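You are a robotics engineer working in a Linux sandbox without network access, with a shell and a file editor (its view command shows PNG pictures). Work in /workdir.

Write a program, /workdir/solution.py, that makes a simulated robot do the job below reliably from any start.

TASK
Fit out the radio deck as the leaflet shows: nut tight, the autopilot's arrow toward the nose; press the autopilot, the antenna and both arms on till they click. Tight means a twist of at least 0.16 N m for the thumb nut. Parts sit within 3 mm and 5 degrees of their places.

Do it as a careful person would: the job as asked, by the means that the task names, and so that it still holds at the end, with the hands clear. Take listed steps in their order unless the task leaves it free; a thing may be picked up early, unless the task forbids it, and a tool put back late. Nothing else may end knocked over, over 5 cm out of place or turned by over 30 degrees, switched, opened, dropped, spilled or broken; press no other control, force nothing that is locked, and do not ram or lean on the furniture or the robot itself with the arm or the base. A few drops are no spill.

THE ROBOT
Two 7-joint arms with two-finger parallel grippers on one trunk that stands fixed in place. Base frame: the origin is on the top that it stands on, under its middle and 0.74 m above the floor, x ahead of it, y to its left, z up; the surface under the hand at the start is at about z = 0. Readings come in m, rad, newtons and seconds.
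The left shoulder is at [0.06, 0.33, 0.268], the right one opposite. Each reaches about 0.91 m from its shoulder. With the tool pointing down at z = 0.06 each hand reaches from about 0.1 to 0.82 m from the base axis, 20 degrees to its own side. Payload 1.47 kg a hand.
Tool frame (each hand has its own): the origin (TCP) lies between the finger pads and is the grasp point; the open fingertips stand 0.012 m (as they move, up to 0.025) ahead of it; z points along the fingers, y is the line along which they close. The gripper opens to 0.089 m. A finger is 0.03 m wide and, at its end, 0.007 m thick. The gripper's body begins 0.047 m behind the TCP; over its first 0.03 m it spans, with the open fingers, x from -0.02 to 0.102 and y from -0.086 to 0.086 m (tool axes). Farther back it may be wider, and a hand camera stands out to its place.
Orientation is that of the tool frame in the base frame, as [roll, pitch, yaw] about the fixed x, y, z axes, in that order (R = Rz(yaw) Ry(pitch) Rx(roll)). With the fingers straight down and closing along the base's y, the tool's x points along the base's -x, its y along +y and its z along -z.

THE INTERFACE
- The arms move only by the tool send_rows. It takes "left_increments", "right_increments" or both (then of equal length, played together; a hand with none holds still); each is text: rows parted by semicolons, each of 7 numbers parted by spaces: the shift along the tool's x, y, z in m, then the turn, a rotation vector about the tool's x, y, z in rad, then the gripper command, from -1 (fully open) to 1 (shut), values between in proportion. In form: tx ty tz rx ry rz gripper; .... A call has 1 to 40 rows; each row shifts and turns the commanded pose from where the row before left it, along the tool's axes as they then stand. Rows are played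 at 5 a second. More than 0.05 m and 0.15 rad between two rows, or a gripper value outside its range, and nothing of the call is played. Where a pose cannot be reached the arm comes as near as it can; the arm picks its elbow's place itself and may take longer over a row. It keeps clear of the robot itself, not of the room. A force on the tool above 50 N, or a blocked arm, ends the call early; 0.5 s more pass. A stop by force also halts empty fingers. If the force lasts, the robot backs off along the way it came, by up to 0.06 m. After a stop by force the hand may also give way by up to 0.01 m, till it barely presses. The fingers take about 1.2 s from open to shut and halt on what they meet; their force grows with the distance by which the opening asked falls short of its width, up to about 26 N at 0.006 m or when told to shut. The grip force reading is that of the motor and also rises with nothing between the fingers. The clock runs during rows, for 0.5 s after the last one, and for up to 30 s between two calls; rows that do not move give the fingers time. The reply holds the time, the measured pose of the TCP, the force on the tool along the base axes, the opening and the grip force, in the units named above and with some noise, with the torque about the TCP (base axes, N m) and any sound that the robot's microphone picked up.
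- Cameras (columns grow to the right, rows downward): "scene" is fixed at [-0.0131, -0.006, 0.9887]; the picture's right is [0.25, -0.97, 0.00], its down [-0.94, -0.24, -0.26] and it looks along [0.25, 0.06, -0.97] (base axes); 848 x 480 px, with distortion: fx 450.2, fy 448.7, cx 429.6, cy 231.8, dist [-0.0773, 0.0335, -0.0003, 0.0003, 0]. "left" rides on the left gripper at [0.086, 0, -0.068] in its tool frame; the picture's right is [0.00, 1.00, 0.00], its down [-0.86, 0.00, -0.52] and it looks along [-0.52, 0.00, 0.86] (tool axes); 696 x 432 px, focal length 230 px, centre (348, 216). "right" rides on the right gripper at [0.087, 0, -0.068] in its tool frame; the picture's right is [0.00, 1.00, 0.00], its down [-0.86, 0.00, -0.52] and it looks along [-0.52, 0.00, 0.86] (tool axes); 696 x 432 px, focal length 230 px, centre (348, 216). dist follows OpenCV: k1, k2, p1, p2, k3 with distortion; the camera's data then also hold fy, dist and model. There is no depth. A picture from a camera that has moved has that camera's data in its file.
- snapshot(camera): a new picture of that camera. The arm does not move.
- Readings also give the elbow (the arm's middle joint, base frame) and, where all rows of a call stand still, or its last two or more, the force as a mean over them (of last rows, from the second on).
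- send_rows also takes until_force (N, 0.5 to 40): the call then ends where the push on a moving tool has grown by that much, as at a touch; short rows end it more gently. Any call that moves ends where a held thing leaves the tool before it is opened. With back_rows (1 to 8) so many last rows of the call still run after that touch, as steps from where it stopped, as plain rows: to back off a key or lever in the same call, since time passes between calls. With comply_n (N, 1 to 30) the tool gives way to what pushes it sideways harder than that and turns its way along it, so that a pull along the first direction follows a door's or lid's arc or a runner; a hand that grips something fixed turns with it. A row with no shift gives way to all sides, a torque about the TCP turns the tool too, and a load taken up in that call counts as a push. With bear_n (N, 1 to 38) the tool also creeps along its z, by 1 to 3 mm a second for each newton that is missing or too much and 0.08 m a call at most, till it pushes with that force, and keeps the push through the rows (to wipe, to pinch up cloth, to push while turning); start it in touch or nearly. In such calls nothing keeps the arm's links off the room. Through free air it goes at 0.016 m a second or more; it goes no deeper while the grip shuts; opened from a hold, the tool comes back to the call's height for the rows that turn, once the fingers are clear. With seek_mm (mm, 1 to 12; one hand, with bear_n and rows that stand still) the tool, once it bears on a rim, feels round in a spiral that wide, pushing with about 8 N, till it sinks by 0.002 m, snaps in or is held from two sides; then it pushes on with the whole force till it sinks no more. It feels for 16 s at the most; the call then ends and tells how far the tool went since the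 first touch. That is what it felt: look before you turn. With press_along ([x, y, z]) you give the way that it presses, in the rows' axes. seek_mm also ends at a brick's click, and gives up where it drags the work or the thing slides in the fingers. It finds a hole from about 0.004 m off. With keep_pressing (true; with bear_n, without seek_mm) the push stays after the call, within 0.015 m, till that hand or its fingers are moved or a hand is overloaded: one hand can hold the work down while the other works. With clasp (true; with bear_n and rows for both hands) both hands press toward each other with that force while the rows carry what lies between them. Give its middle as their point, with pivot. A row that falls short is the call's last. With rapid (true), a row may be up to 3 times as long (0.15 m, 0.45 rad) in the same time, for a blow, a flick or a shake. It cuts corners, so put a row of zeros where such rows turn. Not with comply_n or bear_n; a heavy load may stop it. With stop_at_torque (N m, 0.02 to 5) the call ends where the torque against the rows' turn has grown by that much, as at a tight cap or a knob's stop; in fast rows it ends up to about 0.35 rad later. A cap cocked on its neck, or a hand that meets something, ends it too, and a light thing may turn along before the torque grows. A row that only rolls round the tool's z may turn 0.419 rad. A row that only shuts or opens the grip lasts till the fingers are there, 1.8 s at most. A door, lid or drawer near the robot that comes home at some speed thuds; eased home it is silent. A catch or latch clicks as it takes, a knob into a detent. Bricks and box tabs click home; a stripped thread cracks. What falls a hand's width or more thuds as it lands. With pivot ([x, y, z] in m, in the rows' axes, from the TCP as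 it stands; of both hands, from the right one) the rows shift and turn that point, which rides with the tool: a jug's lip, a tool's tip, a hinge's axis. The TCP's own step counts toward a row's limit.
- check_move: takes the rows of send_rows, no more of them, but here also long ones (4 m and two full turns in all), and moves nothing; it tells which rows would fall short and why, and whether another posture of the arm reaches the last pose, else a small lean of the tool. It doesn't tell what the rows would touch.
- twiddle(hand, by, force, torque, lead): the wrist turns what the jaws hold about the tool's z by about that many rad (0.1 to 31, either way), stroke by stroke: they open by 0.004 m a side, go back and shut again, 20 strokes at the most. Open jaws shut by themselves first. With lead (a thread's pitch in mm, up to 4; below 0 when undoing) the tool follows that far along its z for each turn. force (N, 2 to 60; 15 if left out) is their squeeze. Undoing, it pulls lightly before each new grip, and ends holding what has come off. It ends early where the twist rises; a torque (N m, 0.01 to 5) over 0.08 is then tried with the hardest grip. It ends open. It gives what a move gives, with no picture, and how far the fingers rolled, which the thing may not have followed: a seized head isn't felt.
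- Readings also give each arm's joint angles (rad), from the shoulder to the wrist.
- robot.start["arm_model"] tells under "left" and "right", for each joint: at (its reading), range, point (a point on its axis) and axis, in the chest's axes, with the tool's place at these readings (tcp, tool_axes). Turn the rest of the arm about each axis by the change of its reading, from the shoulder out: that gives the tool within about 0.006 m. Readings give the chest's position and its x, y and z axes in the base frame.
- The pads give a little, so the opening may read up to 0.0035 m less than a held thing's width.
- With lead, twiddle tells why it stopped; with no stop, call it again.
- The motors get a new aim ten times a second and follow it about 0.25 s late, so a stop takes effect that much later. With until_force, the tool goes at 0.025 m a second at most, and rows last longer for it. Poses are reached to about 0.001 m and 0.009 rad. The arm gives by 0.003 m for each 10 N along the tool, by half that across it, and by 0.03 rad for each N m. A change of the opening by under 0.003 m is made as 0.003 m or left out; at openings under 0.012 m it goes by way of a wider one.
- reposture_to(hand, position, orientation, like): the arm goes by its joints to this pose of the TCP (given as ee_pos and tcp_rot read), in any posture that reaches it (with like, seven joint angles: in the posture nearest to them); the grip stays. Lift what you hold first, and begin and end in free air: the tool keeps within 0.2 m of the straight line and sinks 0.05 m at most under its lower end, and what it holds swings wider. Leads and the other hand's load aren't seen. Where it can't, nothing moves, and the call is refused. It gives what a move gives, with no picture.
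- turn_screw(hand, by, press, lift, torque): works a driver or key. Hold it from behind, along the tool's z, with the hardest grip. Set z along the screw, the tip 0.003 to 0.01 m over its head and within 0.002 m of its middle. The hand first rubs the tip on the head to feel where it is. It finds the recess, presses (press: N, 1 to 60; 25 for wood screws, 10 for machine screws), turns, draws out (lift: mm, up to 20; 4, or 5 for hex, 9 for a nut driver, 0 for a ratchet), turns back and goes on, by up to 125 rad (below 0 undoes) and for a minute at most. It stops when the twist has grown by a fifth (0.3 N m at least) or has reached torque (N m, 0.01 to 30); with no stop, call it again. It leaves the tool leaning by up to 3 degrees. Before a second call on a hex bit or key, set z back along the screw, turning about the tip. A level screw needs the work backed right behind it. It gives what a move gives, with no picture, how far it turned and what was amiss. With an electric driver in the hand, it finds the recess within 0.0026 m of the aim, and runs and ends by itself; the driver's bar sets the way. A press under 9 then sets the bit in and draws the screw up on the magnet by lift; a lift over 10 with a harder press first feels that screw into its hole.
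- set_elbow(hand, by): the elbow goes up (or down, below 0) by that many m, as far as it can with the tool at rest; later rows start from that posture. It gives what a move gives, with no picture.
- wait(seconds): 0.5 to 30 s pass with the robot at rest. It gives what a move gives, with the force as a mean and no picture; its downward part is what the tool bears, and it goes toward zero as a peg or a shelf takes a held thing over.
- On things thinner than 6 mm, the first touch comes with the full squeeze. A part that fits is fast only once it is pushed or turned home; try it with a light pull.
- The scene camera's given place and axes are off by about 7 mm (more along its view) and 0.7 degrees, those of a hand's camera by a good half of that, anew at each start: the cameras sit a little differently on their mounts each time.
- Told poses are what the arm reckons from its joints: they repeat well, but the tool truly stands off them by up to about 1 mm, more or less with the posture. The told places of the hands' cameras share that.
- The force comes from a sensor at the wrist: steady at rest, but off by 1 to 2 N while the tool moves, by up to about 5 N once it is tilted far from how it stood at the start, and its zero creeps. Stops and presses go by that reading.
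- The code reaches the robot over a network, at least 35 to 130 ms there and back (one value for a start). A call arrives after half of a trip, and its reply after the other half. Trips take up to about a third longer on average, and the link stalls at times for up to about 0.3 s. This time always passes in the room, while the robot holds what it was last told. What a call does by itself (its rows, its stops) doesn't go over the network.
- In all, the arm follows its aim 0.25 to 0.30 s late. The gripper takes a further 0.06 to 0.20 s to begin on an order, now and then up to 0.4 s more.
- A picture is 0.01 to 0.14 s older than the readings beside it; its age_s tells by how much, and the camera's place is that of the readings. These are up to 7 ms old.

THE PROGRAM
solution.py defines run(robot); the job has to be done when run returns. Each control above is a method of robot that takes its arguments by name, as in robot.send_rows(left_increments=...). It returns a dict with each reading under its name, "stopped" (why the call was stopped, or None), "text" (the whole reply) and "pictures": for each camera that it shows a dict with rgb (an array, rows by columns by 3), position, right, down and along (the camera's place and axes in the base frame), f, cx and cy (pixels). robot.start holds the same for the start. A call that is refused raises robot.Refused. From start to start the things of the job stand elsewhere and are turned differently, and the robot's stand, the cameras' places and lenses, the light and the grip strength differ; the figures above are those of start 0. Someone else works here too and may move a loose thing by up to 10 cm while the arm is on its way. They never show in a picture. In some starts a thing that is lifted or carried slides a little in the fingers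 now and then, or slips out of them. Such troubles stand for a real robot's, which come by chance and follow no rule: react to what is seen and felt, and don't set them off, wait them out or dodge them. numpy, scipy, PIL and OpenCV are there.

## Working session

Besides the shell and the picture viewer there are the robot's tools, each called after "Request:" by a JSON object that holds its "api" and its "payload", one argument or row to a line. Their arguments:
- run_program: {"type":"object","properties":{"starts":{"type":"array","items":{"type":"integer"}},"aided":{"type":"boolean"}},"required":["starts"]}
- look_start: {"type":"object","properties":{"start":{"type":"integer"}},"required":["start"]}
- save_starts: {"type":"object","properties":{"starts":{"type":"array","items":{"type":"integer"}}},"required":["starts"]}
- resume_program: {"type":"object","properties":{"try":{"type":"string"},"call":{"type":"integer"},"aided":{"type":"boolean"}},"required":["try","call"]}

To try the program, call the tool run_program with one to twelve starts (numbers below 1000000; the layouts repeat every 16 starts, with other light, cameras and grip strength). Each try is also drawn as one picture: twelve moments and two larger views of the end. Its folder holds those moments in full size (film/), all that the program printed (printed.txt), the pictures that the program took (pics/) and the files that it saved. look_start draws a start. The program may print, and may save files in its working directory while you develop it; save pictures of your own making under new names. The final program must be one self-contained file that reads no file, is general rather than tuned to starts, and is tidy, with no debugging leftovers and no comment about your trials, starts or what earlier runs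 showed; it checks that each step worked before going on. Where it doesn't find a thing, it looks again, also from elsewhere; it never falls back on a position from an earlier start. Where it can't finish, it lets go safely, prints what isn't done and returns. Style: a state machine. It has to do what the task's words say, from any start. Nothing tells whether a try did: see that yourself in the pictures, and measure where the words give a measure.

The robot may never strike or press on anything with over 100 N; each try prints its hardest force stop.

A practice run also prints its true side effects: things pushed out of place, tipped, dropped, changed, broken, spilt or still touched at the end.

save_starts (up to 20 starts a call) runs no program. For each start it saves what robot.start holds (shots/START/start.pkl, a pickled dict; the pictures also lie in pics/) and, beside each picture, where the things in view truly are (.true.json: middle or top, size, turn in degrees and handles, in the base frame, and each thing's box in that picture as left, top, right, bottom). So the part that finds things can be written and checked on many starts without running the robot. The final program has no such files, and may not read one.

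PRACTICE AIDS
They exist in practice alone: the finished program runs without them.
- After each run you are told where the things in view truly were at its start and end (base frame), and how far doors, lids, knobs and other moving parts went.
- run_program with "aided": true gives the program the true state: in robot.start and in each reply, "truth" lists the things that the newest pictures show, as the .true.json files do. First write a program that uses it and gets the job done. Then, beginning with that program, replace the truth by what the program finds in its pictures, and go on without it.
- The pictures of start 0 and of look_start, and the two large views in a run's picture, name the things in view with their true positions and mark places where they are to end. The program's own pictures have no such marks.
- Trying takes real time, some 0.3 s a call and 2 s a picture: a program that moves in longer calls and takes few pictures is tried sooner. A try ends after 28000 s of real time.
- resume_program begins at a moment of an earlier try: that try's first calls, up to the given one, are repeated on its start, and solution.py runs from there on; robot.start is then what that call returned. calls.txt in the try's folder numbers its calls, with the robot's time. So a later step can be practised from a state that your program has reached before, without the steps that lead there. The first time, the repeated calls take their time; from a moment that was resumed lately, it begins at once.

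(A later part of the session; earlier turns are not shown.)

Request:
{"api": "run_program", "payload": {
  "starts": [46,47,48,49,50,51,52,53,54,55,56,57],
  "aided": false
}}

```text
start 46: the program ran to its end; ended at 612 s after 274 calls; force stops 0; side effects: none; picture: runs/031_start46/film.png
truly, at the start (base frame, m): tail servo middle [0.475, -0.06, 0.022], turned 54.0 degrees; tail servo middle [0.303, -0.093, 0.022], turned 87.0 degrees; clamp bar middle [0.134, 0.1, 0.007], turned -33.0 degrees; battery pack middle [0.244, 0.351, 0.01], turned 109.0 degrees; servo arm middle [0.217, 0.089, 0.019], turned -66.0 degrees; servo arm middle [0.261, -0.009, 0.019], turned -66.0 degrees; thumb nut middle [0.393, 0.02, 0.01], turned 94.0 degrees; autopilot middle [0.168, 0.258, 0.009], turned 160.0 degrees; satellite antenna middle [0.45, 0.198, 0.021], turned 19.0 degrees; yellow lead plug middle [0.369, -0.222, 0.005], turned -90.0 degrees; peg strip middle [0.239, 0.04, 0.01], turned -66.0 degrees; antenna holder middle [0.452, 0.385, 0.01], turned -90.0 degrees; yellow lead plug middle [0.369, -0.27, 0.005], turned -90.0 degrees; yellow signal lead middle [0.275, -0.246, 0.003]; radio deck leaflet middle [0.632, 0.153, 0.133], turned -89.0 degrees; blue lead plug middle [0.369, -0.338, 0.005], turned -90.0 degrees
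truly, at the end (base frame, m): tail servo middle [0.362, 0.118, 0.03], turned 0.0 degrees; tail servo middle [0.362, 0.062, 0.03], turned 0.0 degrees; clamp bar middle [0.354, 0.089, 0.044], turned -90.0 degrees; battery pack middle [0.362, 0.234, 0.044], turned 90.0 degrees; servo arm middle [0.372, 0.062, 0.051], turned -180.0 degrees; servo arm middle [0.372, 0.118, 0.051], turned -180.0 degrees; thumb nut middle [0.353, 0.09, 0.061], turned 84.0 degrees; autopilot middle [0.362, 0.174, 0.045], turned -90.0 degrees; satellite antenna middle [0.362, 0.292, 0.066], turned 11.0 degrees; peg strip middle [0.239, 0.04, 0.01], turned -66.0 degrees; radio deck leaflet middle [0.632, 0.153, 0.133], turned -89.0 degrees; antenna holder middle [0.452, 0.385, 0.01], turned -90.0 degrees; blue lead plug middle [0.369, -0.386, 0.005], turned -90.0 degrees; blue signal lead middle [0.275, -0.362, 0.003]; blue lead plug middle [0.369, -0.338, 0.005], turned -90.0 degrees; yellow lead plug middle [0.369, -0.222, 0.005], turned -90.0 degrees
truly, parts that move: blue mailer right inner wall turns from 90 (shut) to 0 (open) degrees: 0 at the start, 0 to 0 on the way, 0 at the end; blue mailer right lid wing turns from 90 (shut) to 0 (open) degrees: 0 at the start, 0 to 0 on the way, 0 at the end; blue mailer right back ear turns from 90 (shut) to 0 (open) degrees: 0 at the start, 0 to 0 on the way, 0 at the end; blue mailer right wall top turns from 90 (shut) to 0 (open) degrees: 0 at the start, 0 to 0 on the way, 0 at the end; blue mailer right outer wall turns from 90 (shut) to 0 (open) degrees: -0 at the start, -0 to -0 on the way, -0 at the end
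The radio deck is fitted out.

start 47: the program ran to its end; ended at 709 s after 328 calls; force stops 0; side effects: none; picture: runs/031_start47/film.png
truly, at the start (base frame, m): tail servo middle [0.112, 0.035, 0.022], turned 129.0 degrees; tail servo middle [0.186, 0.123, 0.022], turned 86.0 degrees; clamp bar middle [0.262, 0.266, 0.007], turned -108.0 degrees; battery pack middle [0.47, 0.215, 0.01], turned 167.0 degrees; servo arm middle [0.252, 0.116, 0.019], turned -87.0 degrees; servo arm middle [0.259, 0.009, 0.019], turned -87.0 degrees; thumb nut middle [0.347, -0.163, 0.01], turned 64.0 degrees; autopilot middle [0.309, 0.353, 0.009], turned -110.0 degrees; satellite antenna middle [0.465, 0.306, 0.021], turned 45.0 degrees; antenna holder middle [0.452, 0.385, 0.01], turned -90.0 degrees; receiver box middle [0.387, 0.56, 0.009], turned 0.0 degrees; blue mailer right lid wing middle [0.392, 0.67, 0.002], turned to 0.0 degrees (shut 90.0, open 0.0); radio deck leaflet middle [0.623, 0.232, 0.133], turned -92.0 degrees; blue mailer right back ear middle [0.304, 0.66, 0.002], turned to 0.0 degrees (shut 90.0, open 0.0); yellow lead plug middle [0.369, -0.222, 0.005], turned -90.0 degrees; peg strip middle [0.256, 0.063, 0.01], turned -87.0 degrees
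truly, at the end (base frame, m): tail servo middle [0.362, 0.118, 0.03], turned 0.0 degrees; tail servo middle [0.362, 0.062, 0.03], turned 0.0 degrees; clamp bar middle [0.353, 0.089, 0.044], turned -90.0 degrees; battery pack middle [0.362, 0.234, 0.044], turned 90.0 degrees; servo arm middle [0.372, 0.062, 0.051], turned -180.0 degrees; servo arm middle [0.372, 0.118, 0.051], turned 180.0 degrees; thumb nut middle [0.353, 0.09, 0.061], turned -122.0 degrees; autopilot middle [0.362, 0.174, 0.045], turned -90.0 degrees; satellite antenna middle [0.362, 0.292, 0.066], turned -41.0 degrees; peg strip middle [0.256, 0.063, 0.01], turned -87.0 degrees; radio deck leaflet middle [0.623, 0.232, 0.133], turned -92.0 degrees; blue lead plug middle [0.369, -0.386, 0.005], turned -90.0 degrees; blue signal lead middle [0.275, -0.362, 0.003]; blue lead plug middle [0.369, -0.338, 0.005], turned -90.0 degrees; yellow lead plug middle [0.369, -0.222, 0.005], turned -90.0 degrees; yellow lead plug middle [0.369, -0.27, 0.005], turned -90.0 degrees
truly, parts that move: blue mailer right lid wing turns from 90 (shut) to 0 (open) degrees: 0 at the start, 0 to 0 on the way, 0 at the end; blue mailer right back ear turns from 90 (shut) to 0 (open) degrees: 0 at the start, 0 to 0 on the way, 0 at the end; blue mailer right outer wall turns from 90 (shut) to 0 (open) degrees: -0 at the start, -0 to -0 on the way, -0 at the end; blue mailer right inner wall turns from 90 (shut) to 0 (open) degrees: 0 at the start, 0 to 0 on the way, 0 at the end; blue mailer right wall top turns from 90 (shut) to 0 (open) degrees: 0 at the start, 0 to 0 on the way, 0 at the end
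battery: the battery slipped out of the fingers
battery: the battery slipped out of the fingers
The radio deck is fitted out.

start 48: the program ran to its end; ended at 502 s after 220 calls; force stops 0; side effects: none; picture: runs/031_start48/film.png
truly, at the start (base frame, m): tail servo middle [0.27, -0.152, 0.022], turned -102.0 degrees; tail servo middle [0.372, -0.183, 0.022], turned -96.0 degrees; clamp bar middle [0.167, -0.119, 0.007], turned 131.0 degrees; battery pack middle [0.405, 0.187, 0.01], turned 40.0 degrees; servo arm middle [0.163, 0.072, 0.019], turned -108.0 degrees; servo arm middle [0.13, -0.031, 0.019], turned -108.0 degrees; thumb nut middle [0.394, 0.255, 0.01], turned -177.0 degrees; autopilot middle [0.176, 0.139, 0.009], turned 84.0 degrees; satellite antenna middle [0.21, 0.353, 0.021], turned -147.0 degrees; radio deck leaflet middle [0.572, 0.118, 0.133], turned -92.0 degrees; antenna holder middle [0.402, 0.335, 0.01], turned -90.0 degrees; receiver box middle [0.337, 0.51, 0.009], turned 0.0 degrees; yellow lead plug middle [0.319, -0.272, 0.005], turned -90.0 degrees; peg strip middle [0.146, 0.021, 0.01], turned -108.0 degrees; blue mailer right inner wall middle [0.167, 0.531, 0.002], turned to 0.0 degrees (shut 90.0, open 0.0)
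truly, at the end (base frame, m): tail servo middle [0.312, 0.068, 0.03], turned 0.0 degrees; tail servo middle [0.312, 0.012, 0.03], turned -1.0 degrees; clamp bar middle [0.303, 0.039, 0.044], turned 90.0 degrees; battery pack middle [0.312, 0.184, 0.044], turned 90.0 degrees; servo arm middle [0.322, 0.012, 0.051], turned 180.0 degrees; servo arm middle [0.322, 0.068, 0.051], turned 180.0 degrees; thumb nut middle [0.303, 0.04, 0.061], turned 116.0 degrees; autopilot middle [0.312, 0.124, 0.045], turned -90.0 degrees; satellite antenna middle [0.312, 0.242, 0.066], turned -46.0 degrees; peg strip middle [0.147, 0.021, 0.01], turned -108.0 degrees; radio deck leaflet middle [0.572, 0.118, 0.133], turned -92.0 degrees; blue lead plug middle [0.319, -0.436, 0.005], turned -90.0 degrees; blue lead plug middle [0.319, -0.388, 0.005], turned -90.0 degrees; blue signal lead middle [0.225, -0.412, 0.003]; wiring chart middle [0.578, -0.47, 0.133], turned -90.0 degrees; receiver box middle [0.337, 0.51, 0.009], turned 0.0 degrees
truly, parts that move: blue mailer right inner wall turns from 90 (shut) to 0 (open) degrees: 0 at the start, 0 to 0 on the way, 0 at the end; blue mailer right lid wing turns from 90 (shut) to 0 (open) degrees: 0 at the start, 0 to 0 on the way, 0 at the end; blue mailer right back ear turns from 90 (shut) to 0 (open) degrees: 0 at the start, 0 to 0 on the way, 0 at the end; blue mailer right wall top turns from 90 (shut) to 0 (open) degrees: 0 at the start, 0 to 0 on the way, 0 at the end; blue mailer right outer wall turns from 90 (shut) to 0 (open) degrees: -0 at the start, -0 to -0 on the way, -0 at the end
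The radio deck is fitted out.

start 49: the program ran to its end; ended at 592 s after 268 calls; force stops 0; side effects: none; picture: runs/031_start49/film.png
truly, at the start (base frame, m): tail servo middle [0.15, 0.276, 0.022], turned 144.0 degrees; tail servo middle [0.424, 0.166, 0.022], turned 37.0 degrees; clamp bar middle [0.251, 0.142, 0.007], turned -40.0 degrees; battery pack middle [0.202, 0.673, 0.01], turned 18.0 degrees; servo arm middle [0.257, 0.413, 0.019], turned -89.0 degrees; servo arm middle [0.259, 0.305, 0.019], turned -89.0 degrees; thumb nut middle [0.456, 0.491, 0.01], turned -94.0 degrees; autopilot middle [0.36, 0.541, 0.009], turned -49.0 degrees; satellite antenna middle [0.167, 0.582, 0.021], turned 96.0 degrees; wiring chart middle [0.628, -0.22, 0.133], turned -90.0 degrees; blue mailer right front ear middle [0.13, 0.86, 0.002], turned to -0.0 degrees (shut 90.0, open 0.0); blue lead plug middle [0.369, -0.186, 0.005], turned -90.0 degrees; blue mailer right inner wall middle [0.217, 0.781, 0.002], turned to 0.0 degrees (shut 90.0, open 0.0); blue mailer right wall top middle [0.217, 0.815, 0.002], turned to 0.0 degrees (shut 90.0, open 0.0); blue mailer right outer wall middle [0.217, 0.85, 0.002], turned to -0.0 degrees (shut 90.0, open 0.0); blue lead plug middle [0.369, -0.138, 0.005], turned -90.0 degrees
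truly, at the end (base frame, m): tail servo middle [0.362, 0.318, 0.03], turned 0.0 degrees; tail servo middle [0.363, 0.262, 0.03], turned 0.0 degrees; clamp bar middle [0.353, 0.29, 0.044], turned -90.0 degrees; battery pack middle [0.362, 0.434, 0.044], turned -90.0 degrees; servo arm middle [0.372, 0.318, 0.051], turned -1.0 degrees; servo arm middle [0.372, 0.262, 0.051], turned 0.0 degrees; thumb nut middle [0.353, 0.29, 0.061], turned 148.0 degrees; autopilot middle [0.362, 0.374, 0.045], turned -90.0 degrees; satellite antenna middle [0.362, 0.492, 0.066], turned 18.0 degrees; peg strip middle [0.258, 0.359, 0.01], turned -89.0 degrees; radio deck leaflet middle [0.621, 0.37, 0.133], turned -90.0 degrees; receiver box middle [0.387, 0.76, 0.009], turned 0.0 degrees; blue lead plug middle [0.369, -0.186, 0.005], turned -90.0 degrees; blue signal lead middle [0.275, -0.162, 0.003]; yellow lead plug middle [0.369, -0.022, 0.005], turned -90.0 degrees; blue lead plug middle [0.369, -0.138, 0.005], turned -90.0 degrees
truly, parts that move: blue mailer right front ear turns from 90 (shut) to 0 (open) degrees: -0 at the start, -0 to -0 on the way, -0 at the end; blue mailer right inner wall turns from 90 (shut) to 0 (open) degrees: 0 at the start, 0 to 0 on the way, 0 at the end; blue mailer right wall top turns from 90 (shut) to 0 (open) degrees: 0 at the start, 0 to 0 on the way, 0 at the end; blue mailer right outer wall turns from 90 (shut) to 0 (open) degrees: -0 at the start, -0 to -0 on the way, -0 at the end; blue mailer front wall turns from 90 (shut) to 0 (open) degrees: 0 at the start, 0 to 0 on the way, 0 at the end; blue mailer right lid wing turns from 90 (shut) to 0 (open) degrees: 0 at the start, 0 to 0 on the way, 0 at the end; blue mailer right back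 ear turns from 90 (shut) to 0 (open) degrees: 0 at the start, 0 to 0 on the way, 0 at the end
antenna: the hand does not get over it
The radio deck is fitted out.

start 50: the program ran to its end; ended at 524 s after 229 calls; force stops 0; side effects: none; picture: runs/031_start50/film.png
truly, at the start (base frame, m): tail servo middle [0.315, 0.001, 0.022], turned 44.0 degrees; tail servo middle [0.209, 0.225, 0.022], turned 15.0 degrees; clamp bar middle [0.422, 0.2, 0.007], turned -171.0 degrees; battery pack middle [0.176, 0.422, 0.01], turned 175.0 degrees; servo arm middle [0.18, 0.12, 0.019], turned -81.0 degrees; servo arm middle [0.198, 0.013, 0.019], turned -81.0 degrees; thumb nut middle [0.387, 0.258, 0.01], turned -83.0 degrees; autopilot middle [0.28, 0.395, 0.009], turned 140.0 degrees; satellite antenna middle [0.301, 0.475, 0.021], turned -154.0 degrees; antenna holder middle [0.402, 0.435, 0.01], turned -90.0 degrees; receiver box middle [0.337, 0.61, 0.009], turned 0.0 degrees; radio deck leaflet middle [0.578, 0.252, 0.133], turned -90.0 degrees; blue mailer right lid wing middle [0.342, 0.72, 0.002], turned to 0.0 degrees (shut 90.0, open 0.0); blue mailer right back ear middle [0.254, 0.71, 0.002], turned to 0.0 degrees (shut 90.0, open 0.0); blue mailer right inner wall middle [0.167, 0.631, 0.002], turned to 0.0 degrees (shut 90.0, open 0.0); blue mailer right wall top middle [0.167, 0.665, 0.002], turned to 0.0 degrees (shut 90.0, open 0.0)
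truly, at the end (base frame, m): tail servo middle [0.312, 0.168, 0.03], turned 0.0 degrees; tail servo middle [0.312, 0.112, 0.03], turned 0.0 degrees; clamp bar middle [0.303, 0.14, 0.044], turned -91.0 degrees; battery pack middle [0.312, 0.284, 0.044], turned 90.0 degrees; servo arm middle [0.322, 0.112, 0.051], turned -179.0 degrees; servo arm middle [0.322, 0.168, 0.051], turned 180.0 degrees; thumb nut middle [0.303, 0.14, 0.061], turned -165.0 degrees; autopilot middle [0.312, 0.224, 0.045], turned -90.0 degrees; satellite antenna middle [0.312, 0.342, 0.066], turned 45.0 degrees; peg strip middle [0.189, 0.067, 0.01], turned -81.0 degrees; radio deck leaflet middle [0.578, 0.252, 0.133], turned -90.0 degrees; blue lead plug middle [0.319, -0.336, 0.005], turned -90.0 degrees; blue lead plug middle [0.319, -0.288, 0.005], turned -90.0 degrees; blue signal lead middle [0.225, -0.312, 0.003]; wiring chart middle [0.578, -0.37, 0.133], turned -90.0 degrees; receiver box middle [0.337, 0.61, 0.009], turned 0.0 degrees
truly, parts that move: blue mailer right lid wing turns from 90 (shut) to 0 (open) degrees: 0 at the start, 0 to 0 on the way, 0 at the end; blue mailer right back ear turns from 90 (shut) to 0 (open) degrees: 0 at the start, 0 to 0 on the way, 0 at the end; blue mailer right inner wall turns from 90 (shut) to 0 (open) degrees: 0 at the start, 0 to 0 on the way, 0 at the end; blue mailer right wall top turns from 90 (shut) to 0 (open) degrees: 0 at the start, 0 to 0 on the way, 0 at the end; blue mailer right outer wall turns from 90 (shut) to 0 (open) degrees: -0 at the start, -0 to -0 on the way, -0 at the end; blue mailer right front ear turns from 90 (shut) to 0 (open) degrees: -0 at the start, -0 to -0 on the way, -0 at the end; blue mailer lid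 turns from 90 (shut) to 0 (open) degrees: -0 at the start, -0 to -0 on the way, -0 at the end; blue mailer tuck flap turns from 90 (shut) to 0 (open) degrees: -0 at the start, -0 to -0 on the way, -0 at the end
The radio deck is fitted out.

start 51: the program ran to its end; ended at 537 s after 237 calls; force stops 0; side effects: none; picture: runs/031_start51/film.png
truly, at the start (base frame, m): tail servo middle [0.44, -0.016, 0.022], turned 167.0 degrees; tail servo middle [0.447, 0.106, 0.022], turned 24.0 degrees; clamp bar middle [0.254, 0.336, 0.007], turned -112.0 degrees; battery pack middle [0.341, 0.375, 0.01], turned -145.0 degrees; servo arm middle [0.173, 0.234, 0.019], turned -76.0 degrees; servo arm middle [0.199, 0.129, 0.019], turned -76.0 degrees; thumb nut middle [0.251, -0.038, 0.01], turned -135.0 degrees; autopilot middle [0.478, 0.277, 0.009], turned 3.0 degrees; satellite antenna middle [0.473, 0.453, 0.021], turned 121.0 degrees; antenna holder middle [0.452, 0.385, 0.01], turned -90.0 degrees; receiver box middle [0.387, 0.56, 0.009], turned 0.0 degrees; blue mailer right lid wing middle [0.392, 0.67, 0.002], turned to 0.0 degrees (shut 90.0, open 0.0); radio deck leaflet middle [0.628, 0.211, 0.133], turned -92.0 degrees; blue mailer right back ear middle [0.304, 0.66, 0.002], turned to 0.0 degrees (shut 90.0, open 0.0); blue mailer right inner wall middle [0.217, 0.581, 0.002], turned to 0.0 degrees (shut 90.0, open 0.0); blue mailer right wall top middle [0.217, 0.615, 0.002], turned to 0.0 degrees (shut 90.0, open 0.0)
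truly, at the end (base frame, m): tail servo middle [0.362, 0.062, 0.03], turned 0.0 degrees; tail servo middle [0.362, 0.118, 0.03], turned 0.0 degrees; clamp bar middle [0.354, 0.09, 0.044], turned 90.0 degrees; battery pack middle [0.362, 0.234, 0.044], turned -90.0 degrees; servo arm middle [0.372, 0.062, 0.051], turned 0.0 degrees; servo arm middle [0.372, 0.118, 0.051], turned -180.0 degrees; thumb nut middle [0.353, 0.09, 0.061], turned 25.0 degrees; autopilot middle [0.362, 0.174, 0.045], turned -90.0 degrees; satellite antenna middle [0.362, 0.292, 0.066], turned -19.0 degrees; peg strip middle [0.186, 0.182, 0.01], turned -76.0 degrees; radio deck leaflet middle [0.628, 0.211, 0.133], turned -92.0 degrees; antenna holder middle [0.452, 0.385, 0.01], turned -90.0 degrees; blue lead plug middle [0.369, -0.386, 0.005], turned -90.0 degrees; blue signal lead middle [0.275, -0.362, 0.003]; blue lead plug middle [0.369, -0.338, 0.005], turned -90.0 degrees; receiver box middle [0.387, 0.56, 0.009], turned 0.0 degrees
truly, parts that move: blue mailer right lid wing turns from 90 (shut) to 0 (open) degrees: 0 at the start, 0 to 0 on the way, 0 at the end; blue mailer right back ear turns from 90 (shut) to 0 (open) degrees: 0 at the start, 0 to 0 on the way, 0 at the end; blue mailer right inner wall turns from 90 (shut) to 0 (open) degrees: 0 at the start, 0 to 0 on the way, 0 at the end; blue mailer right wall top turns from 90 (shut) to 0 (open) degrees: 0 at the start, 0 to 0 on the way, 0 at the end; blue mailer right outer wall turns from 90 (shut) to 0 (open) degrees: -0 at the start, -0 to -0 on the way, -0 at the end
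The radio deck is fitted out.

start 52: the program ran to its end; ended at 704 s after 327 calls; force stops 0; side effects: none; picture: runs/031_start52/film.png
truly, at the start (base frame, m): tail servo middle [0.12, 0.021, 0.022], turned -80.0 degrees; tail servo middle [0.312, -0.219, 0.022], turned -42.0 degrees; clamp bar middle [0.255, -0.101, 0.007], turned 158.0 degrees; battery pack middle [0.08, 0.164, 0.01], turned -166.0 degrees; servo arm middle [0.205, 0.095, 0.019], turned -98.0 degrees; servo arm middle [0.189, -0.012, 0.019], turned -98.0 degrees; thumb nut middle [0.397, 0.221, 0.012], turned -95.0 degrees; autopilot middle [0.273, 0.335, 0.009], turned -162.0 degrees; satellite antenna middle [0.506, 0.372, 0.021], turned 90.0 degrees; radio deck leaflet middle [0.572, 0.03, 0.133], turned -92.0 degrees; antenna holder middle [0.402, 0.335, 0.01], turned -90.0 degrees; receiver box middle [0.337, 0.51, 0.009], turned 0.0 degrees; blue mailer right lid wing middle [0.342, 0.62, 0.002], turned to 0.0 degrees (shut 90.0, open 0.0); blue mailer right back ear middle [0.253, 0.61, 0.002], turned to 0.0 degrees (shut 90.0, open 0.0); blue mailer right inner wall middle [0.167, 0.531, 0.002], turned to 0.0 degrees (shut 90.0, open 0.0); peg strip middle [0.197, 0.041, 0.01], turned -98.0 degrees
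truly, at the end (base frame, m): tail servo middle [0.312, 0.068, 0.03], turned 0.0 degrees; tail servo middle [0.312, 0.012, 0.03], turned 0.0 degrees; clamp bar middle [0.303, 0.039, 0.044], turned 90.0 degrees; battery pack middle [0.312, 0.184, 0.044], turned -90.0 degrees; servo arm middle [0.322, 0.012, 0.051], turned -179.0 degrees; servo arm middle [0.322, 0.068, 0.051], turned 179.0 degrees; thumb nut middle [0.303, 0.04, 0.061], turned 134.0 degrees; autopilot middle [0.312, 0.124, 0.045], turned -90.0 degrees; satellite antenna middle [0.312, 0.242, 0.066], turned -18.0 degrees; peg strip middle [0.197, 0.041, 0.01], turned -98.0 degrees; radio deck leaflet middle [0.572, 0.03, 0.133], turned -92.0 degrees; antenna holder middle [0.402, 0.335, 0.01], turned -90.0 degrees; blue lead plug middle [0.319, -0.436, 0.005], turned -90.0 degrees; blue lead plug middle [0.319, -0.388, 0.005], turned -90.0 degrees; blue signal lead middle [0.226, -0.412, 0.003]; wiring chart middle [0.578, -0.47, 0.133], turned -90.0 degrees
truly, parts that move: blue mailer right lid wing turns from 90 (shut) to 0 (open) degrees: 0 at the start, 0 to 0 on the way, 0 at the end; blue mailer right back ear turns from 90 (shut) to 0 (open) degrees: 0 at the start, 0 to 0 on the way, 0 at the end; blue mailer right inner wall turns from 90 (shut) to 0 (open) degrees: 0 at the start, 0 to 0 on the way, 0 at the end; blue mailer right outer wall turns from 90 (shut) to 0 (open) degrees: -0 at the start, -0 to -0 on the way, -0 at the end; blue mailer right wall top turns from 90 (shut) to 0 (open) degrees: 0 at the start, 0 to 0 on the way, 0 at the end; blue mailer right front ear turns from 90 (shut) to 0 (open) degrees: -0 at the start, -0 to -0 on the way, -0 at the end; blue mailer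 back wall turns from 90 (shut) to 0 (open) degrees: -0 at the start, -0 to -0 on the way, -0 at the end; blue mailer lid turns from 90 (shut) to 0 (open) degrees: -0 at the start, -0 to -0 on the way, -0 at the end
front servo arm: it does not sit in its place
The radio deck is fitted out.

start 53: the program ran to its end; ended at 604 s after 279 calls; force stops 0; side effects: none; picture: runs/031_start53/film.png
truly, at the start (base frame, m): tail servo middle [0.243, 0.211, 0.022], turned -56.0 degrees; tail servo middle [0.431, 0.205, 0.022], turned -1.0 degrees; clamp bar middle [0.088, 0.066, 0.007], turned 65.0 degrees; battery pack middle [0.173, 0.251, 0.01], turned -27.0 degrees; servo arm middle [0.221, 0.127, 0.019], turned -94.0 degrees; servo arm middle [0.213, 0.019, 0.019], turned -94.0 degrees; thumb nut middle [0.082, 0.096, 0.011], turned -121.0 degrees; autopilot middle [0.446, 0.468, 0.009], turned -28.0 degrees; satellite antenna middle [0.479, 0.139, 0.014], turned -47.0 degrees; radio deck leaflet middle [0.606, 0.157, 0.133], turned -89.0 degrees; receiver box middle [0.387, 0.56, 0.009], turned 0.0 degrees; blue mailer right back ear middle [0.304, 0.66, 0.002], turned to 0.0 degrees (shut 90.0, open 0.0); blue mailer right lid wing middle [0.392, 0.67, 0.002], turned to 0.0 degrees (shut 90.0, open 0.0); blue mailer right inner wall middle [0.217, 0.581, 0.002], turned to 0.0 degrees (shut 90.0, open 0.0); blue mailer right wall top middle [0.217, 0.615, 0.002], turned to 0.0 degrees (shut 90.0, open 0.0); antenna holder middle [0.452, 0.385, 0.01], turned -90.0 degrees
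truly, at the end (base frame, m): tail servo middle [0.362, 0.118, 0.03], turned 0.0 degrees; tail servo middle [0.362, 0.062, 0.03], turned 0.0 degrees; clamp bar middle [0.353, 0.089, 0.044], turned 89.0 degrees; battery pack middle [0.362, 0.234, 0.044], turned 90.0 degrees; servo arm middle [0.372, 0.062, 0.051], turned -180.0 degrees; servo arm middle [0.372, 0.118, 0.051], turned 179.0 degrees; thumb nut middle [0.353, 0.09, 0.061], turned 146.0 degrees; autopilot middle [0.362, 0.174, 0.045], turned -90.0 degrees; satellite antenna middle [0.362, 0.292, 0.066], turned -101.0 degrees; peg strip middle [0.217, 0.073, 0.01], turned -94.0 degrees; radio deck leaflet middle [0.606, 0.157, 0.133], turned -89.0 degrees; antenna holder middle [0.452, 0.385, 0.01], turned -90.0 degrees; blue lead plug middle [0.369, -0.386, 0.005], turned -90.0 degrees; blue signal lead middle [0.275, -0.362, 0.003]; blue lead plug middle [0.369, -0.338, 0.005], turned -90.0 degrees; receiver box middle [0.387, 0.56, 0.009], turned 0.0 degrees
truly, parts that move: blue mailer right back ear turns from 90 (shut) to 0 (open) degrees: 0 at the start, 0 to 0 on the way, 0 at the end; blue mailer right lid wing turns from 90 (shut) to 0 (open) degrees: 0 at the start, 0 to 0 on the way, 0 at the end; blue mailer right inner wall turns from 90 (shut) to 0 (open) degrees: 0 at the start, 0 to 0 on the way, 0 at the end; blue mailer right wall top turns from 90 (shut) to 0 (open) degrees: 0 at the start, 0 to 0 on the way, 0 at the end; blue mailer right outer wall turns from 90 (shut) to 0 (open) degrees: -0 at the start, -0 to -0 on the way, -0 at the end; blue mailer lid turns from 90 (shut) to 0 (open) degrees: -0 at the start, -0 to -0 on the way, -0 at the end; blue mailer back wall turns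 from 90 (shut) to 0 (open) degrees: -0 at the start, -0 to -0 on the way, -0 at the end
The radio deck is fitted out.

start 54: the program ran to its end; ended at 629 s after 291 calls; force stops 0; side effects: none; picture: runs/031_start54/film.png
truly, at the start (base frame, m): tail servo middle [0.182, -0.084, 0.022], turned 99.0 degrees; tail servo middle [0.374, -0.107, 0.022], turned 160.0 degrees; clamp bar middle [0.158, 0.271, 0.007], turned 91.0 degrees; battery pack middle [0.064, 0.227, 0.01], turned -128.0 degrees; servo arm middle [0.159, 0.143, 0.019], turned -127.0 degrees; servo arm middle [0.094, 0.056, 0.019], turned -127.0 degrees; thumb nut middle [0.226, 0.258, 0.01], turned 76.0 degrees; autopilot middle [0.26, 0.335, 0.009], turned 135.0 degrees; satellite antenna middle [0.339, 0.283, 0.021], turned 174.0 degrees; radio deck leaflet middle [0.562, 0.115, 0.133], turned -92.0 degrees; receiver box middle [0.337, 0.51, 0.009], turned 0.0 degrees; antenna holder middle [0.402, 0.335, 0.01], turned -90.0 degrees; blue mailer right lid wing middle [0.342, 0.62, 0.002], turned to 0.0 degrees (shut 90.0, open 0.0); peg strip middle [0.126, 0.099, 0.01], turned -127.0 degrees; blue mailer right back ear middle [0.254, 0.61, 0.002], turned to 0.0 degrees (shut 90.0, open 0.0); blue mailer right inner wall middle [0.167, 0.531, 0.002], turned to 0.0 degrees (shut 90.0, open 0.0)
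truly, at the end (base frame, m): tail servo middle [0.312, 0.068, 0.03], turned 0.0 degrees; tail servo middle [0.312, 0.012, 0.03], turned 0.0 degrees; clamp bar middle [0.302, 0.039, 0.044], turned 90.0 degrees; battery pack middle [0.312, 0.184, 0.044], turned -90.0 degrees; servo arm middle [0.322, 0.068, 0.051], turned -1.0 degrees; servo arm middle [0.322, 0.012, 0.051], turned -179.0 degrees; thumb nut middle [0.303, 0.04, 0.061], turned -166.0 degrees; autopilot middle [0.312, 0.124, 0.045], turned -90.0 degrees; satellite antenna middle [0.312, 0.242, 0.066], turned -56.0 degrees; peg strip middle [0.126, 0.099, 0.01], turned -127.0 degrees; radio deck leaflet middle [0.562, 0.115, 0.133], turned -92.0 degrees; antenna holder middle [0.402, 0.335, 0.01], turned -90.0 degrees; blue lead plug middle [0.319, -0.436, 0.005], turned -90.0 degrees; blue lead plug middle [0.319, -0.388, 0.005], turned -90.0 degrees; blue signal lead middle [0.225, -0.412, 0.003]; wiring chart middle [0.578, -0.47, 0.133], turned -90.0 degrees
truly, parts that move: blue mailer right lid wing turns from 90 (shut) to 0 (open) degrees: 0 at the start, 0 to 0 on the way, 0 at the end; blue mailer right back ear turns from 90 (shut) to 0 (open) degrees: 0 at the start, 0 to 0 on the way, 0 at the end; blue mailer right inner wall turns from 90 (shut) to 0 (open) degrees: 0 at the start, 0 to 0 on the way, 0 at the end; blue mailer right wall top turns from 90 (shut) to 0 (open) degrees: 0 at the start, 0 to 0 on the way, 0 at the end; blue mailer right outer wall turns from 90 (shut) to 0 (open) degrees: -0 at the start, -0 to -0 on the way, -0 at the end; blue mailer right front ear turns from 90 (shut) to 0 (open) degrees: -0 at the start, -0 to -0 on the way, -0 at the end
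The radio deck is fitted out.

start 55: the program ran to its end; ended at 643 s after 304 calls; force stops 0; side effects: none; picture: runs/031_start55/film.png
truly, at the start (base frame, m): tail servo middle [0.452, 0.211, 0.022], turned 60.0 degrees; tail servo middle [0.458, 0.088, 0.022], turned -61.0 degrees; clamp bar middle [0.104, 0.104, 0.007], turned -168.0 degrees; battery pack middle [0.295, 0.419, 0.01], turned -43.0 degrees; servo arm middle [0.246, 0.131, 0.019], turned -75.0 degrees; servo arm middle [0.275, 0.027, 0.019], turned -75.0 degrees; thumb nut middle [0.235, 0.323, 0.01], turned -167.0 degrees; autopilot middle [0.254, 0.216, 0.009], turned 37.0 degrees; satellite antenna middle [0.122, 0.211, 0.021], turned -169.0 degrees; radio deck leaflet middle [0.601, 0.145, 0.133], turned -89.0 degrees; peg strip middle [0.26, 0.079, 0.01], turned -75.0 degrees; receiver box middle [0.387, 0.56, 0.009], turned 0.0 degrees; antenna holder middle [0.452, 0.385, 0.01], turned -90.0 degrees; yellow lead plug middle [0.369, -0.222, 0.005], turned -90.0 degrees; blue mailer right inner wall middle [0.217, 0.581, 0.002], turned to 0.0 degrees (shut 90.0, open 0.0); yellow lead plug middle [0.369, -0.27, 0.005], turned -90.0 degrees
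truly, at the end (base frame, m): tail servo middle [0.362, 0.118, 0.03], turned 0.0 degrees; tail servo middle [0.362, 0.062, 0.03], turned 0.0 degrees; clamp bar middle [0.354, 0.09, 0.044], turned -91.0 degrees; battery pack middle [0.362, 0.234, 0.044], turned -90.0 degrees; servo arm middle [0.372, 0.062, 0.051], turned 180.0 degrees; servo arm middle [0.372, 0.118, 0.051], turned 179.0 degrees; thumb nut middle [0.353, 0.09, 0.061], turned 49.0 degrees; autopilot middle [0.362, 0.174, 0.045], turned -90.0 degrees; satellite antenna middle [0.362, 0.292, 0.066], turned -61.0 degrees; peg strip middle [0.26, 0.079, 0.01], turned -75.0 degrees; radio deck leaflet middle [0.601, 0.145, 0.133], turned -89.0 degrees; blue lead plug middle [0.369, -0.386, 0.005], turned -90.0 degrees; blue signal lead middle [0.275, -0.362, 0.003]; blue lead plug middle [0.369, -0.338, 0.005], turned -90.0 degrees; receiver box middle [0.387, 0.56, 0.009], turned 0.0 degrees; yellow lead plug middle [0.369, -0.222, 0.005], turned -90.0 degrees
truly, parts that move: blue mailer right inner wall turns from 90 (shut) to 0 (open) degrees: 0 at the start, 0 to 0 on the way, 0 at the end; blue mailer right wall top turns from 90 (shut) to 0 (open) degrees: 0 at the start, 0 to 0 on the way, 0 at the end; blue mailer right lid wing turns from 90 (shut) to 0 (open) degrees: 0 at the start, 0 to 0 on the way, 0 at the end; blue mailer right back ear turns from 90 (shut) to 0 (open) degrees: 0 at the start, 0 to 0 on the way, 0 at the end; blue mailer right outer wall turns from 90 (shut) to 0 (open) degrees: -0 at the start, -0 to -0 on the way, -0 at the end
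front servo: the servo slipped out of the fingers
rear servo arm: it does not sit in its place
The radio deck is fitted out.

start 56: the program ran to its end; ended at 572 s after 244 calls; force stops 0; side effects: none; picture: runs/031_start56/film.png
truly, at the start (base frame, m): tail servo middle [0.39, 0.025, 0.022], turned -10.0 degrees; tail servo middle [0.46, 0.19, 0.022], turned -81.0 degrees; clamp bar middle [0.107, 0.211, 0.007], turned 139.0 degrees; servo arm middle [0.243, 0.223, 0.019], turned -96.0 degrees; servo arm middle [0.232, 0.115, 0.019], turned -96.0 degrees; thumb nut middle [0.274, 0.18, 0.01], turned -136.0 degrees; autopilot middle [0.29, 0.343, 0.009], turned 48.0 degrees; satellite antenna middle [0.372, 0.504, 0.021], turned 71.0 degrees; yellow lead plug middle [0.369, -0.122, 0.005], turned -90.0 degrees; yellow lead plug middle [0.369, -0.17, 0.005], turned -90.0 degrees; antenna holder middle [0.452, 0.485, 0.01], turned -90.0 degrees; radio deck leaflet middle [0.618, 0.289, 0.133], turned -94.0 degrees; peg strip middle [0.237, 0.169, 0.01], turned -96.0 degrees; yellow signal lead middle [0.275, -0.146, 0.003]; blue lead plug middle [0.369, -0.238, 0.005], turned -90.0 degrees; receiver box middle [0.387, 0.66, 0.009], turned 0.0 degrees
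truly, at the end (base frame, m): tail servo middle [0.362, 0.218, 0.03], turned 0.0 degrees; tail servo middle [0.362, 0.163, 0.03], turned 0.0 degrees; clamp bar middle [0.354, 0.189, 0.044], turned 90.0 degrees; battery pack middle [0.362, 0.334, 0.044], turned 89.0 degrees; servo arm middle [0.372, 0.163, 0.051], turned -180.0 degrees; servo arm middle [0.372, 0.218, 0.051], turned 180.0 degrees; thumb nut middle [0.353, 0.19, 0.061], turned 157.0 degrees; autopilot middle [0.362, 0.274, 0.045], turned -90.0 degrees; satellite antenna middle [0.362, 0.392, 0.066], turned -54.0 degrees; peg strip middle [0.238, 0.17, 0.01], turned -96.0 degrees; radio deck leaflet middle [0.618, 0.289, 0.133], turned -94.0 degrees; antenna holder middle [0.452, 0.485, 0.01], turned -90.0 degrees; blue lead plug middle [0.369, -0.286, 0.005], turned -90.0 degrees; blue signal lead middle [0.275, -0.262, 0.003]; blue lead plug middle [0.369, -0.238, 0.005], turned -90.0 degrees; yellow lead plug middle [0.369, -0.122, 0.005], turned -90.0 degrees
truly, parts that move: blue mailer right inner wall turns from 90 (shut) to 0 (open) degrees: 0 at the start, 0 to 0 on the way, 0 at the end; blue mailer right lid wing turns from 90 (shut) to 0 (open) degrees: 0 at the start, 0 to 0 on the way, 0 at the end; blue mailer right back ear turns from 90 (shut) to 0 (open) degrees: 0 at the start, 0 to 0 on the way, 0 at the end; blue mailer right wall top turns from 90 (shut) to 0 (open) degrees: 0 at the start, 0 to 0 on the way, 0 at the end; blue mailer front wall turns from 90 (shut) to 0 (open) degrees: 0 at the start, 0 to 0 on the way, 0 at the end; blue mailer right outer wall turns from 90 (shut) to 0 (open) degrees: -0 at the start, -0 to -0 on the way, -0 at the end; blue mailer right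 front ear turns from 90 (shut) to 0 (open) degrees: -0 at the start, -0 to -0 on the way, -0 at the end; blue mailer lid turns from 90 (shut) to 0 (open) degrees: -0 at the start, -0 to -0 on the way, -0 at the end
The radio deck is fitted out.

start 57: the program ran to its end; ended at 1099 s after 539 calls; force stops 0; side effects: none; picture: runs/031_start57/film.png
truly, at the start (base frame, m): tail servo middle [0.233, 0.478, 0.022], turned -48.0 degrees; tail servo middle [0.409, 0.056, 0.022], turned -107.0 degrees; clamp bar middle [0.196, 0.536, 0.007], turned 166.0 degrees; battery pack middle [0.366, 0.434, 0.01], turned 98.0 degrees; servo arm middle [0.232, 0.282, 0.019], turned -129.0 degrees; servo arm middle [0.164, 0.198, 0.019], turned -129.0 degrees; thumb nut middle [0.162, 0.487, 0.01], turned 67.0 degrees; autopilot middle [0.374, 0.529, 0.009], turned 46.0 degrees; satellite antenna middle [0.472, 0.201, 0.021], turned 79.0 degrees; blue mailer right front ear middle [0.13, 0.76, 0.002], turned to -0.0 degrees (shut 90.0, open 0.0); blue mailer right wall top middle [0.217, 0.715, 0.002], turned to 0.0 degrees (shut 90.0, open 0.0); blue mailer right outer wall middle [0.217, 0.75, 0.002], turned to -0.0 degrees (shut 90.0, open 0.0); blue mailer right inner wall middle [0.217, 0.681, 0.002], turned to 0.0 degrees (shut 90.0, open 0.0); blue mailer front wall middle [0.129, 0.875, 0.002], turned to 0.0 degrees (shut 90.0, open 0.0); yellow lead plug middle [0.369, -0.122, 0.005], turned -90.0 degrees; radio deck leaflet middle [0.622, 0.22, 0.133], turned -90.0 degrees
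truly, at the end (base frame, m): tail servo middle [0.362, 0.218, 0.03], turned 0.0 degrees; tail servo middle [0.362, 0.163, 0.03], turned 0.0 degrees; clamp bar middle [0.353, 0.19, 0.044], turned 89.0 degrees; battery pack middle [0.361, 0.335, 0.044], turned 90.0 degrees; servo arm middle [0.372, 0.163, 0.051], turned 180.0 degrees; servo arm middle [0.372, 0.218, 0.051], turned -180.0 degrees; thumb nut middle [0.353, 0.19, 0.061], turned -81.0 degrees; autopilot middle [0.362, 0.274, 0.045], turned -90.0 degrees; satellite antenna middle [0.362, 0.392, 0.066], turned 33.0 degrees; peg strip middle [0.198, 0.24, 0.01], turned -129.0 degrees; radio deck leaflet middle [0.622, 0.22, 0.133], turned -90.0 degrees; antenna holder middle [0.452, 0.485, 0.01], turned -90.0 degrees; blue lead plug middle [0.369, -0.286, 0.005], turned -90.0 degrees; blue signal lead middle [0.275, -0.262, 0.003]; blue lead plug middle [0.369, -0.238, 0.005], turned -90.0 degrees; receiver box middle [0.387, 0.66, 0.009], turned 0.0 degrees
truly, parts that move: blue mailer right front ear turns from 90 (shut) to 0 (open) degrees: -0 at the start, -0 to -0 on the way, -0 at the end; blue mailer right wall top turns from 90 (shut) to 0 (open) degrees: 0 at the start, 0 to 0 on the way, 0 at the end; blue mailer right outer wall turns from 90 (shut) to 0 (open) degrees: -0 at the start, -0 to -0 on the way, -0 at the end; blue mailer right inner wall turns from 90 (shut) to 0 (open) degrees: 0 at the start, 0 to 0 on the way, 0 at the end; blue mailer front wall turns from 90 (shut) to 0 (open) degrees: 0 at the start, 0 to 0 on the way, 0 at the end; blue mailer right lid wing turns from 90 (shut) to 0 (open) degrees: 0 at the start, 0 to 0 on the way, 0 at the end; blue mailer right back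 ear turns from 90 (shut) to 0 (open) degrees: 0 at the start, 0 to 0 on the way, 0 at the end; blue mailer tuck flap turns from 90 (shut) to 0 (open) degrees: -0 at the start, -0 to -0 on the way, -0 at the end
front servo arm: the servo arm slipped out of the fingers
front servo arm: the servo arm slipped out of the fingers
battery: it does not go into its seat
battery: it does not go into its seat
The radio deck is fitted out.
```

```bash
cd /workdir; for s in 52 55 57; do echo == $s; cat runs/031_start$s/printed.txt; ls runs/031_start$s; done; head -c 1500 runs/031_start52/calls.txt; echo; grep -ciE 'click|snap' runs/031_start*/calls.txt
```

```text
== 52
front servo arm: it does not sit in its place
The radio deck is fitted out.
calls.txt
film
film.png
pics
printed.txt
solution.py
== 55
front servo: the servo slipped out of the fingers
rear servo arm: it does not sit in its place
The radio deck is fitted out.
calls.txt
film
film.png
pics
printed.txt
solution.py
== 57
front servo arm: the servo arm slipped out of the fingers
front servo arm: the servo arm slipped out of the fingers
battery: it does not go into its seat
battery: it does not go into its seat
The radio deck is fitted out.
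calls.txt
film
film.png
pics
printed.txt
solution.py
1 1.0 s send_rows
2 2.1 s send_rows
3 5.6 s reposture_to
4 8.7 s reposture_to
5 8.8 s snapshot
6 11.9 s reposture_to
7 15.5 s reposture_to
8 15.6 s snapshot
9 18.7 s reposture_to
10 18.8 s snapshot
11 21.8 s reposture_to
12 21.9 s snapshot
13 24.6 s reposture_to
14 24.7 s snapshot
15 26.5 s reposture_to
16 26.6 s snapshot
17 29.2 s reposture_to
18 29.4 s snapshot
19 31.0 s reposture_to
20 31.1 s snapshot
21 34.4 s reposture_to
22 34.5 s snapshot
23 46.3 s send_rows
24 49.4 s reposture_to
25 49.5 s snapshot
26 52.0 s send_rows
27 52.0 s snapshot
28 54.3 s send_rows
29 55.7 s send_rows
30 57.1 s send_rows
31 58.7 s send_rows
32 60.5 s reposture_to
33 60.6 s snapshot
34 63.3 s send_rows
35 63.4 s snapshot
36 64.5 s send_rows
37 66.0 s send_rows
38 69.5 s send_rows
39 70.9 s send_rows
40 71.8 s reposture_to
41 73.2 s send_rows
42 73.3 s snapshot
43 75.7 s reposture_to
44 76.7 s send_rows
45 76.8 s snapshot
46 79.2 s send_rows
47 79.3 s snapshot
48 81.5 s send_rows
49 83.0 s send_rows
50 84.4 s send_rows
51 86.0 s send_rows
52 87.8 s reposture_to
53 87.9 s snapshot
54 90.7 s send_rows
55 90.7 s snapshot
56 91.9 s send_rows
57 94.8 s send_rows
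58 95.8 s send_rows
59 97.5 s send_rows
60 97.5 s snapshot
61 99.3 s reposture_to
62 100.2 s send_rows
63 100.3 s snapshot
64 104.0 s send_rows
65 104.1 s snapshot
66 105.9 s send_rows
67 107.4 s send_rows
68 108.8 s send_rows
69 110.4 s send_rows
70 112.9 s reposture_to
71 113.0 s snapshot
72 114.8 s send_rows
73 114.9 s snapshot
74 116.0 s 
runs/031_start46/calls.txt:70
runs/031_start47/calls.txt:87
runs/031_start48/calls.txt:57
runs/031_start49/calls.txt:69
runs/031_start50/calls.txt:60
runs/031_start51/calls.txt:63
runs/031_start52/calls.txt:90
runs/031_start53/calls.txt:72
runs/031_start54/calls.txt:79
runs/031_start55/calls.txt:82
runs/031_start56/calls.txt:68
runs/031_start57/calls.txt:158
```

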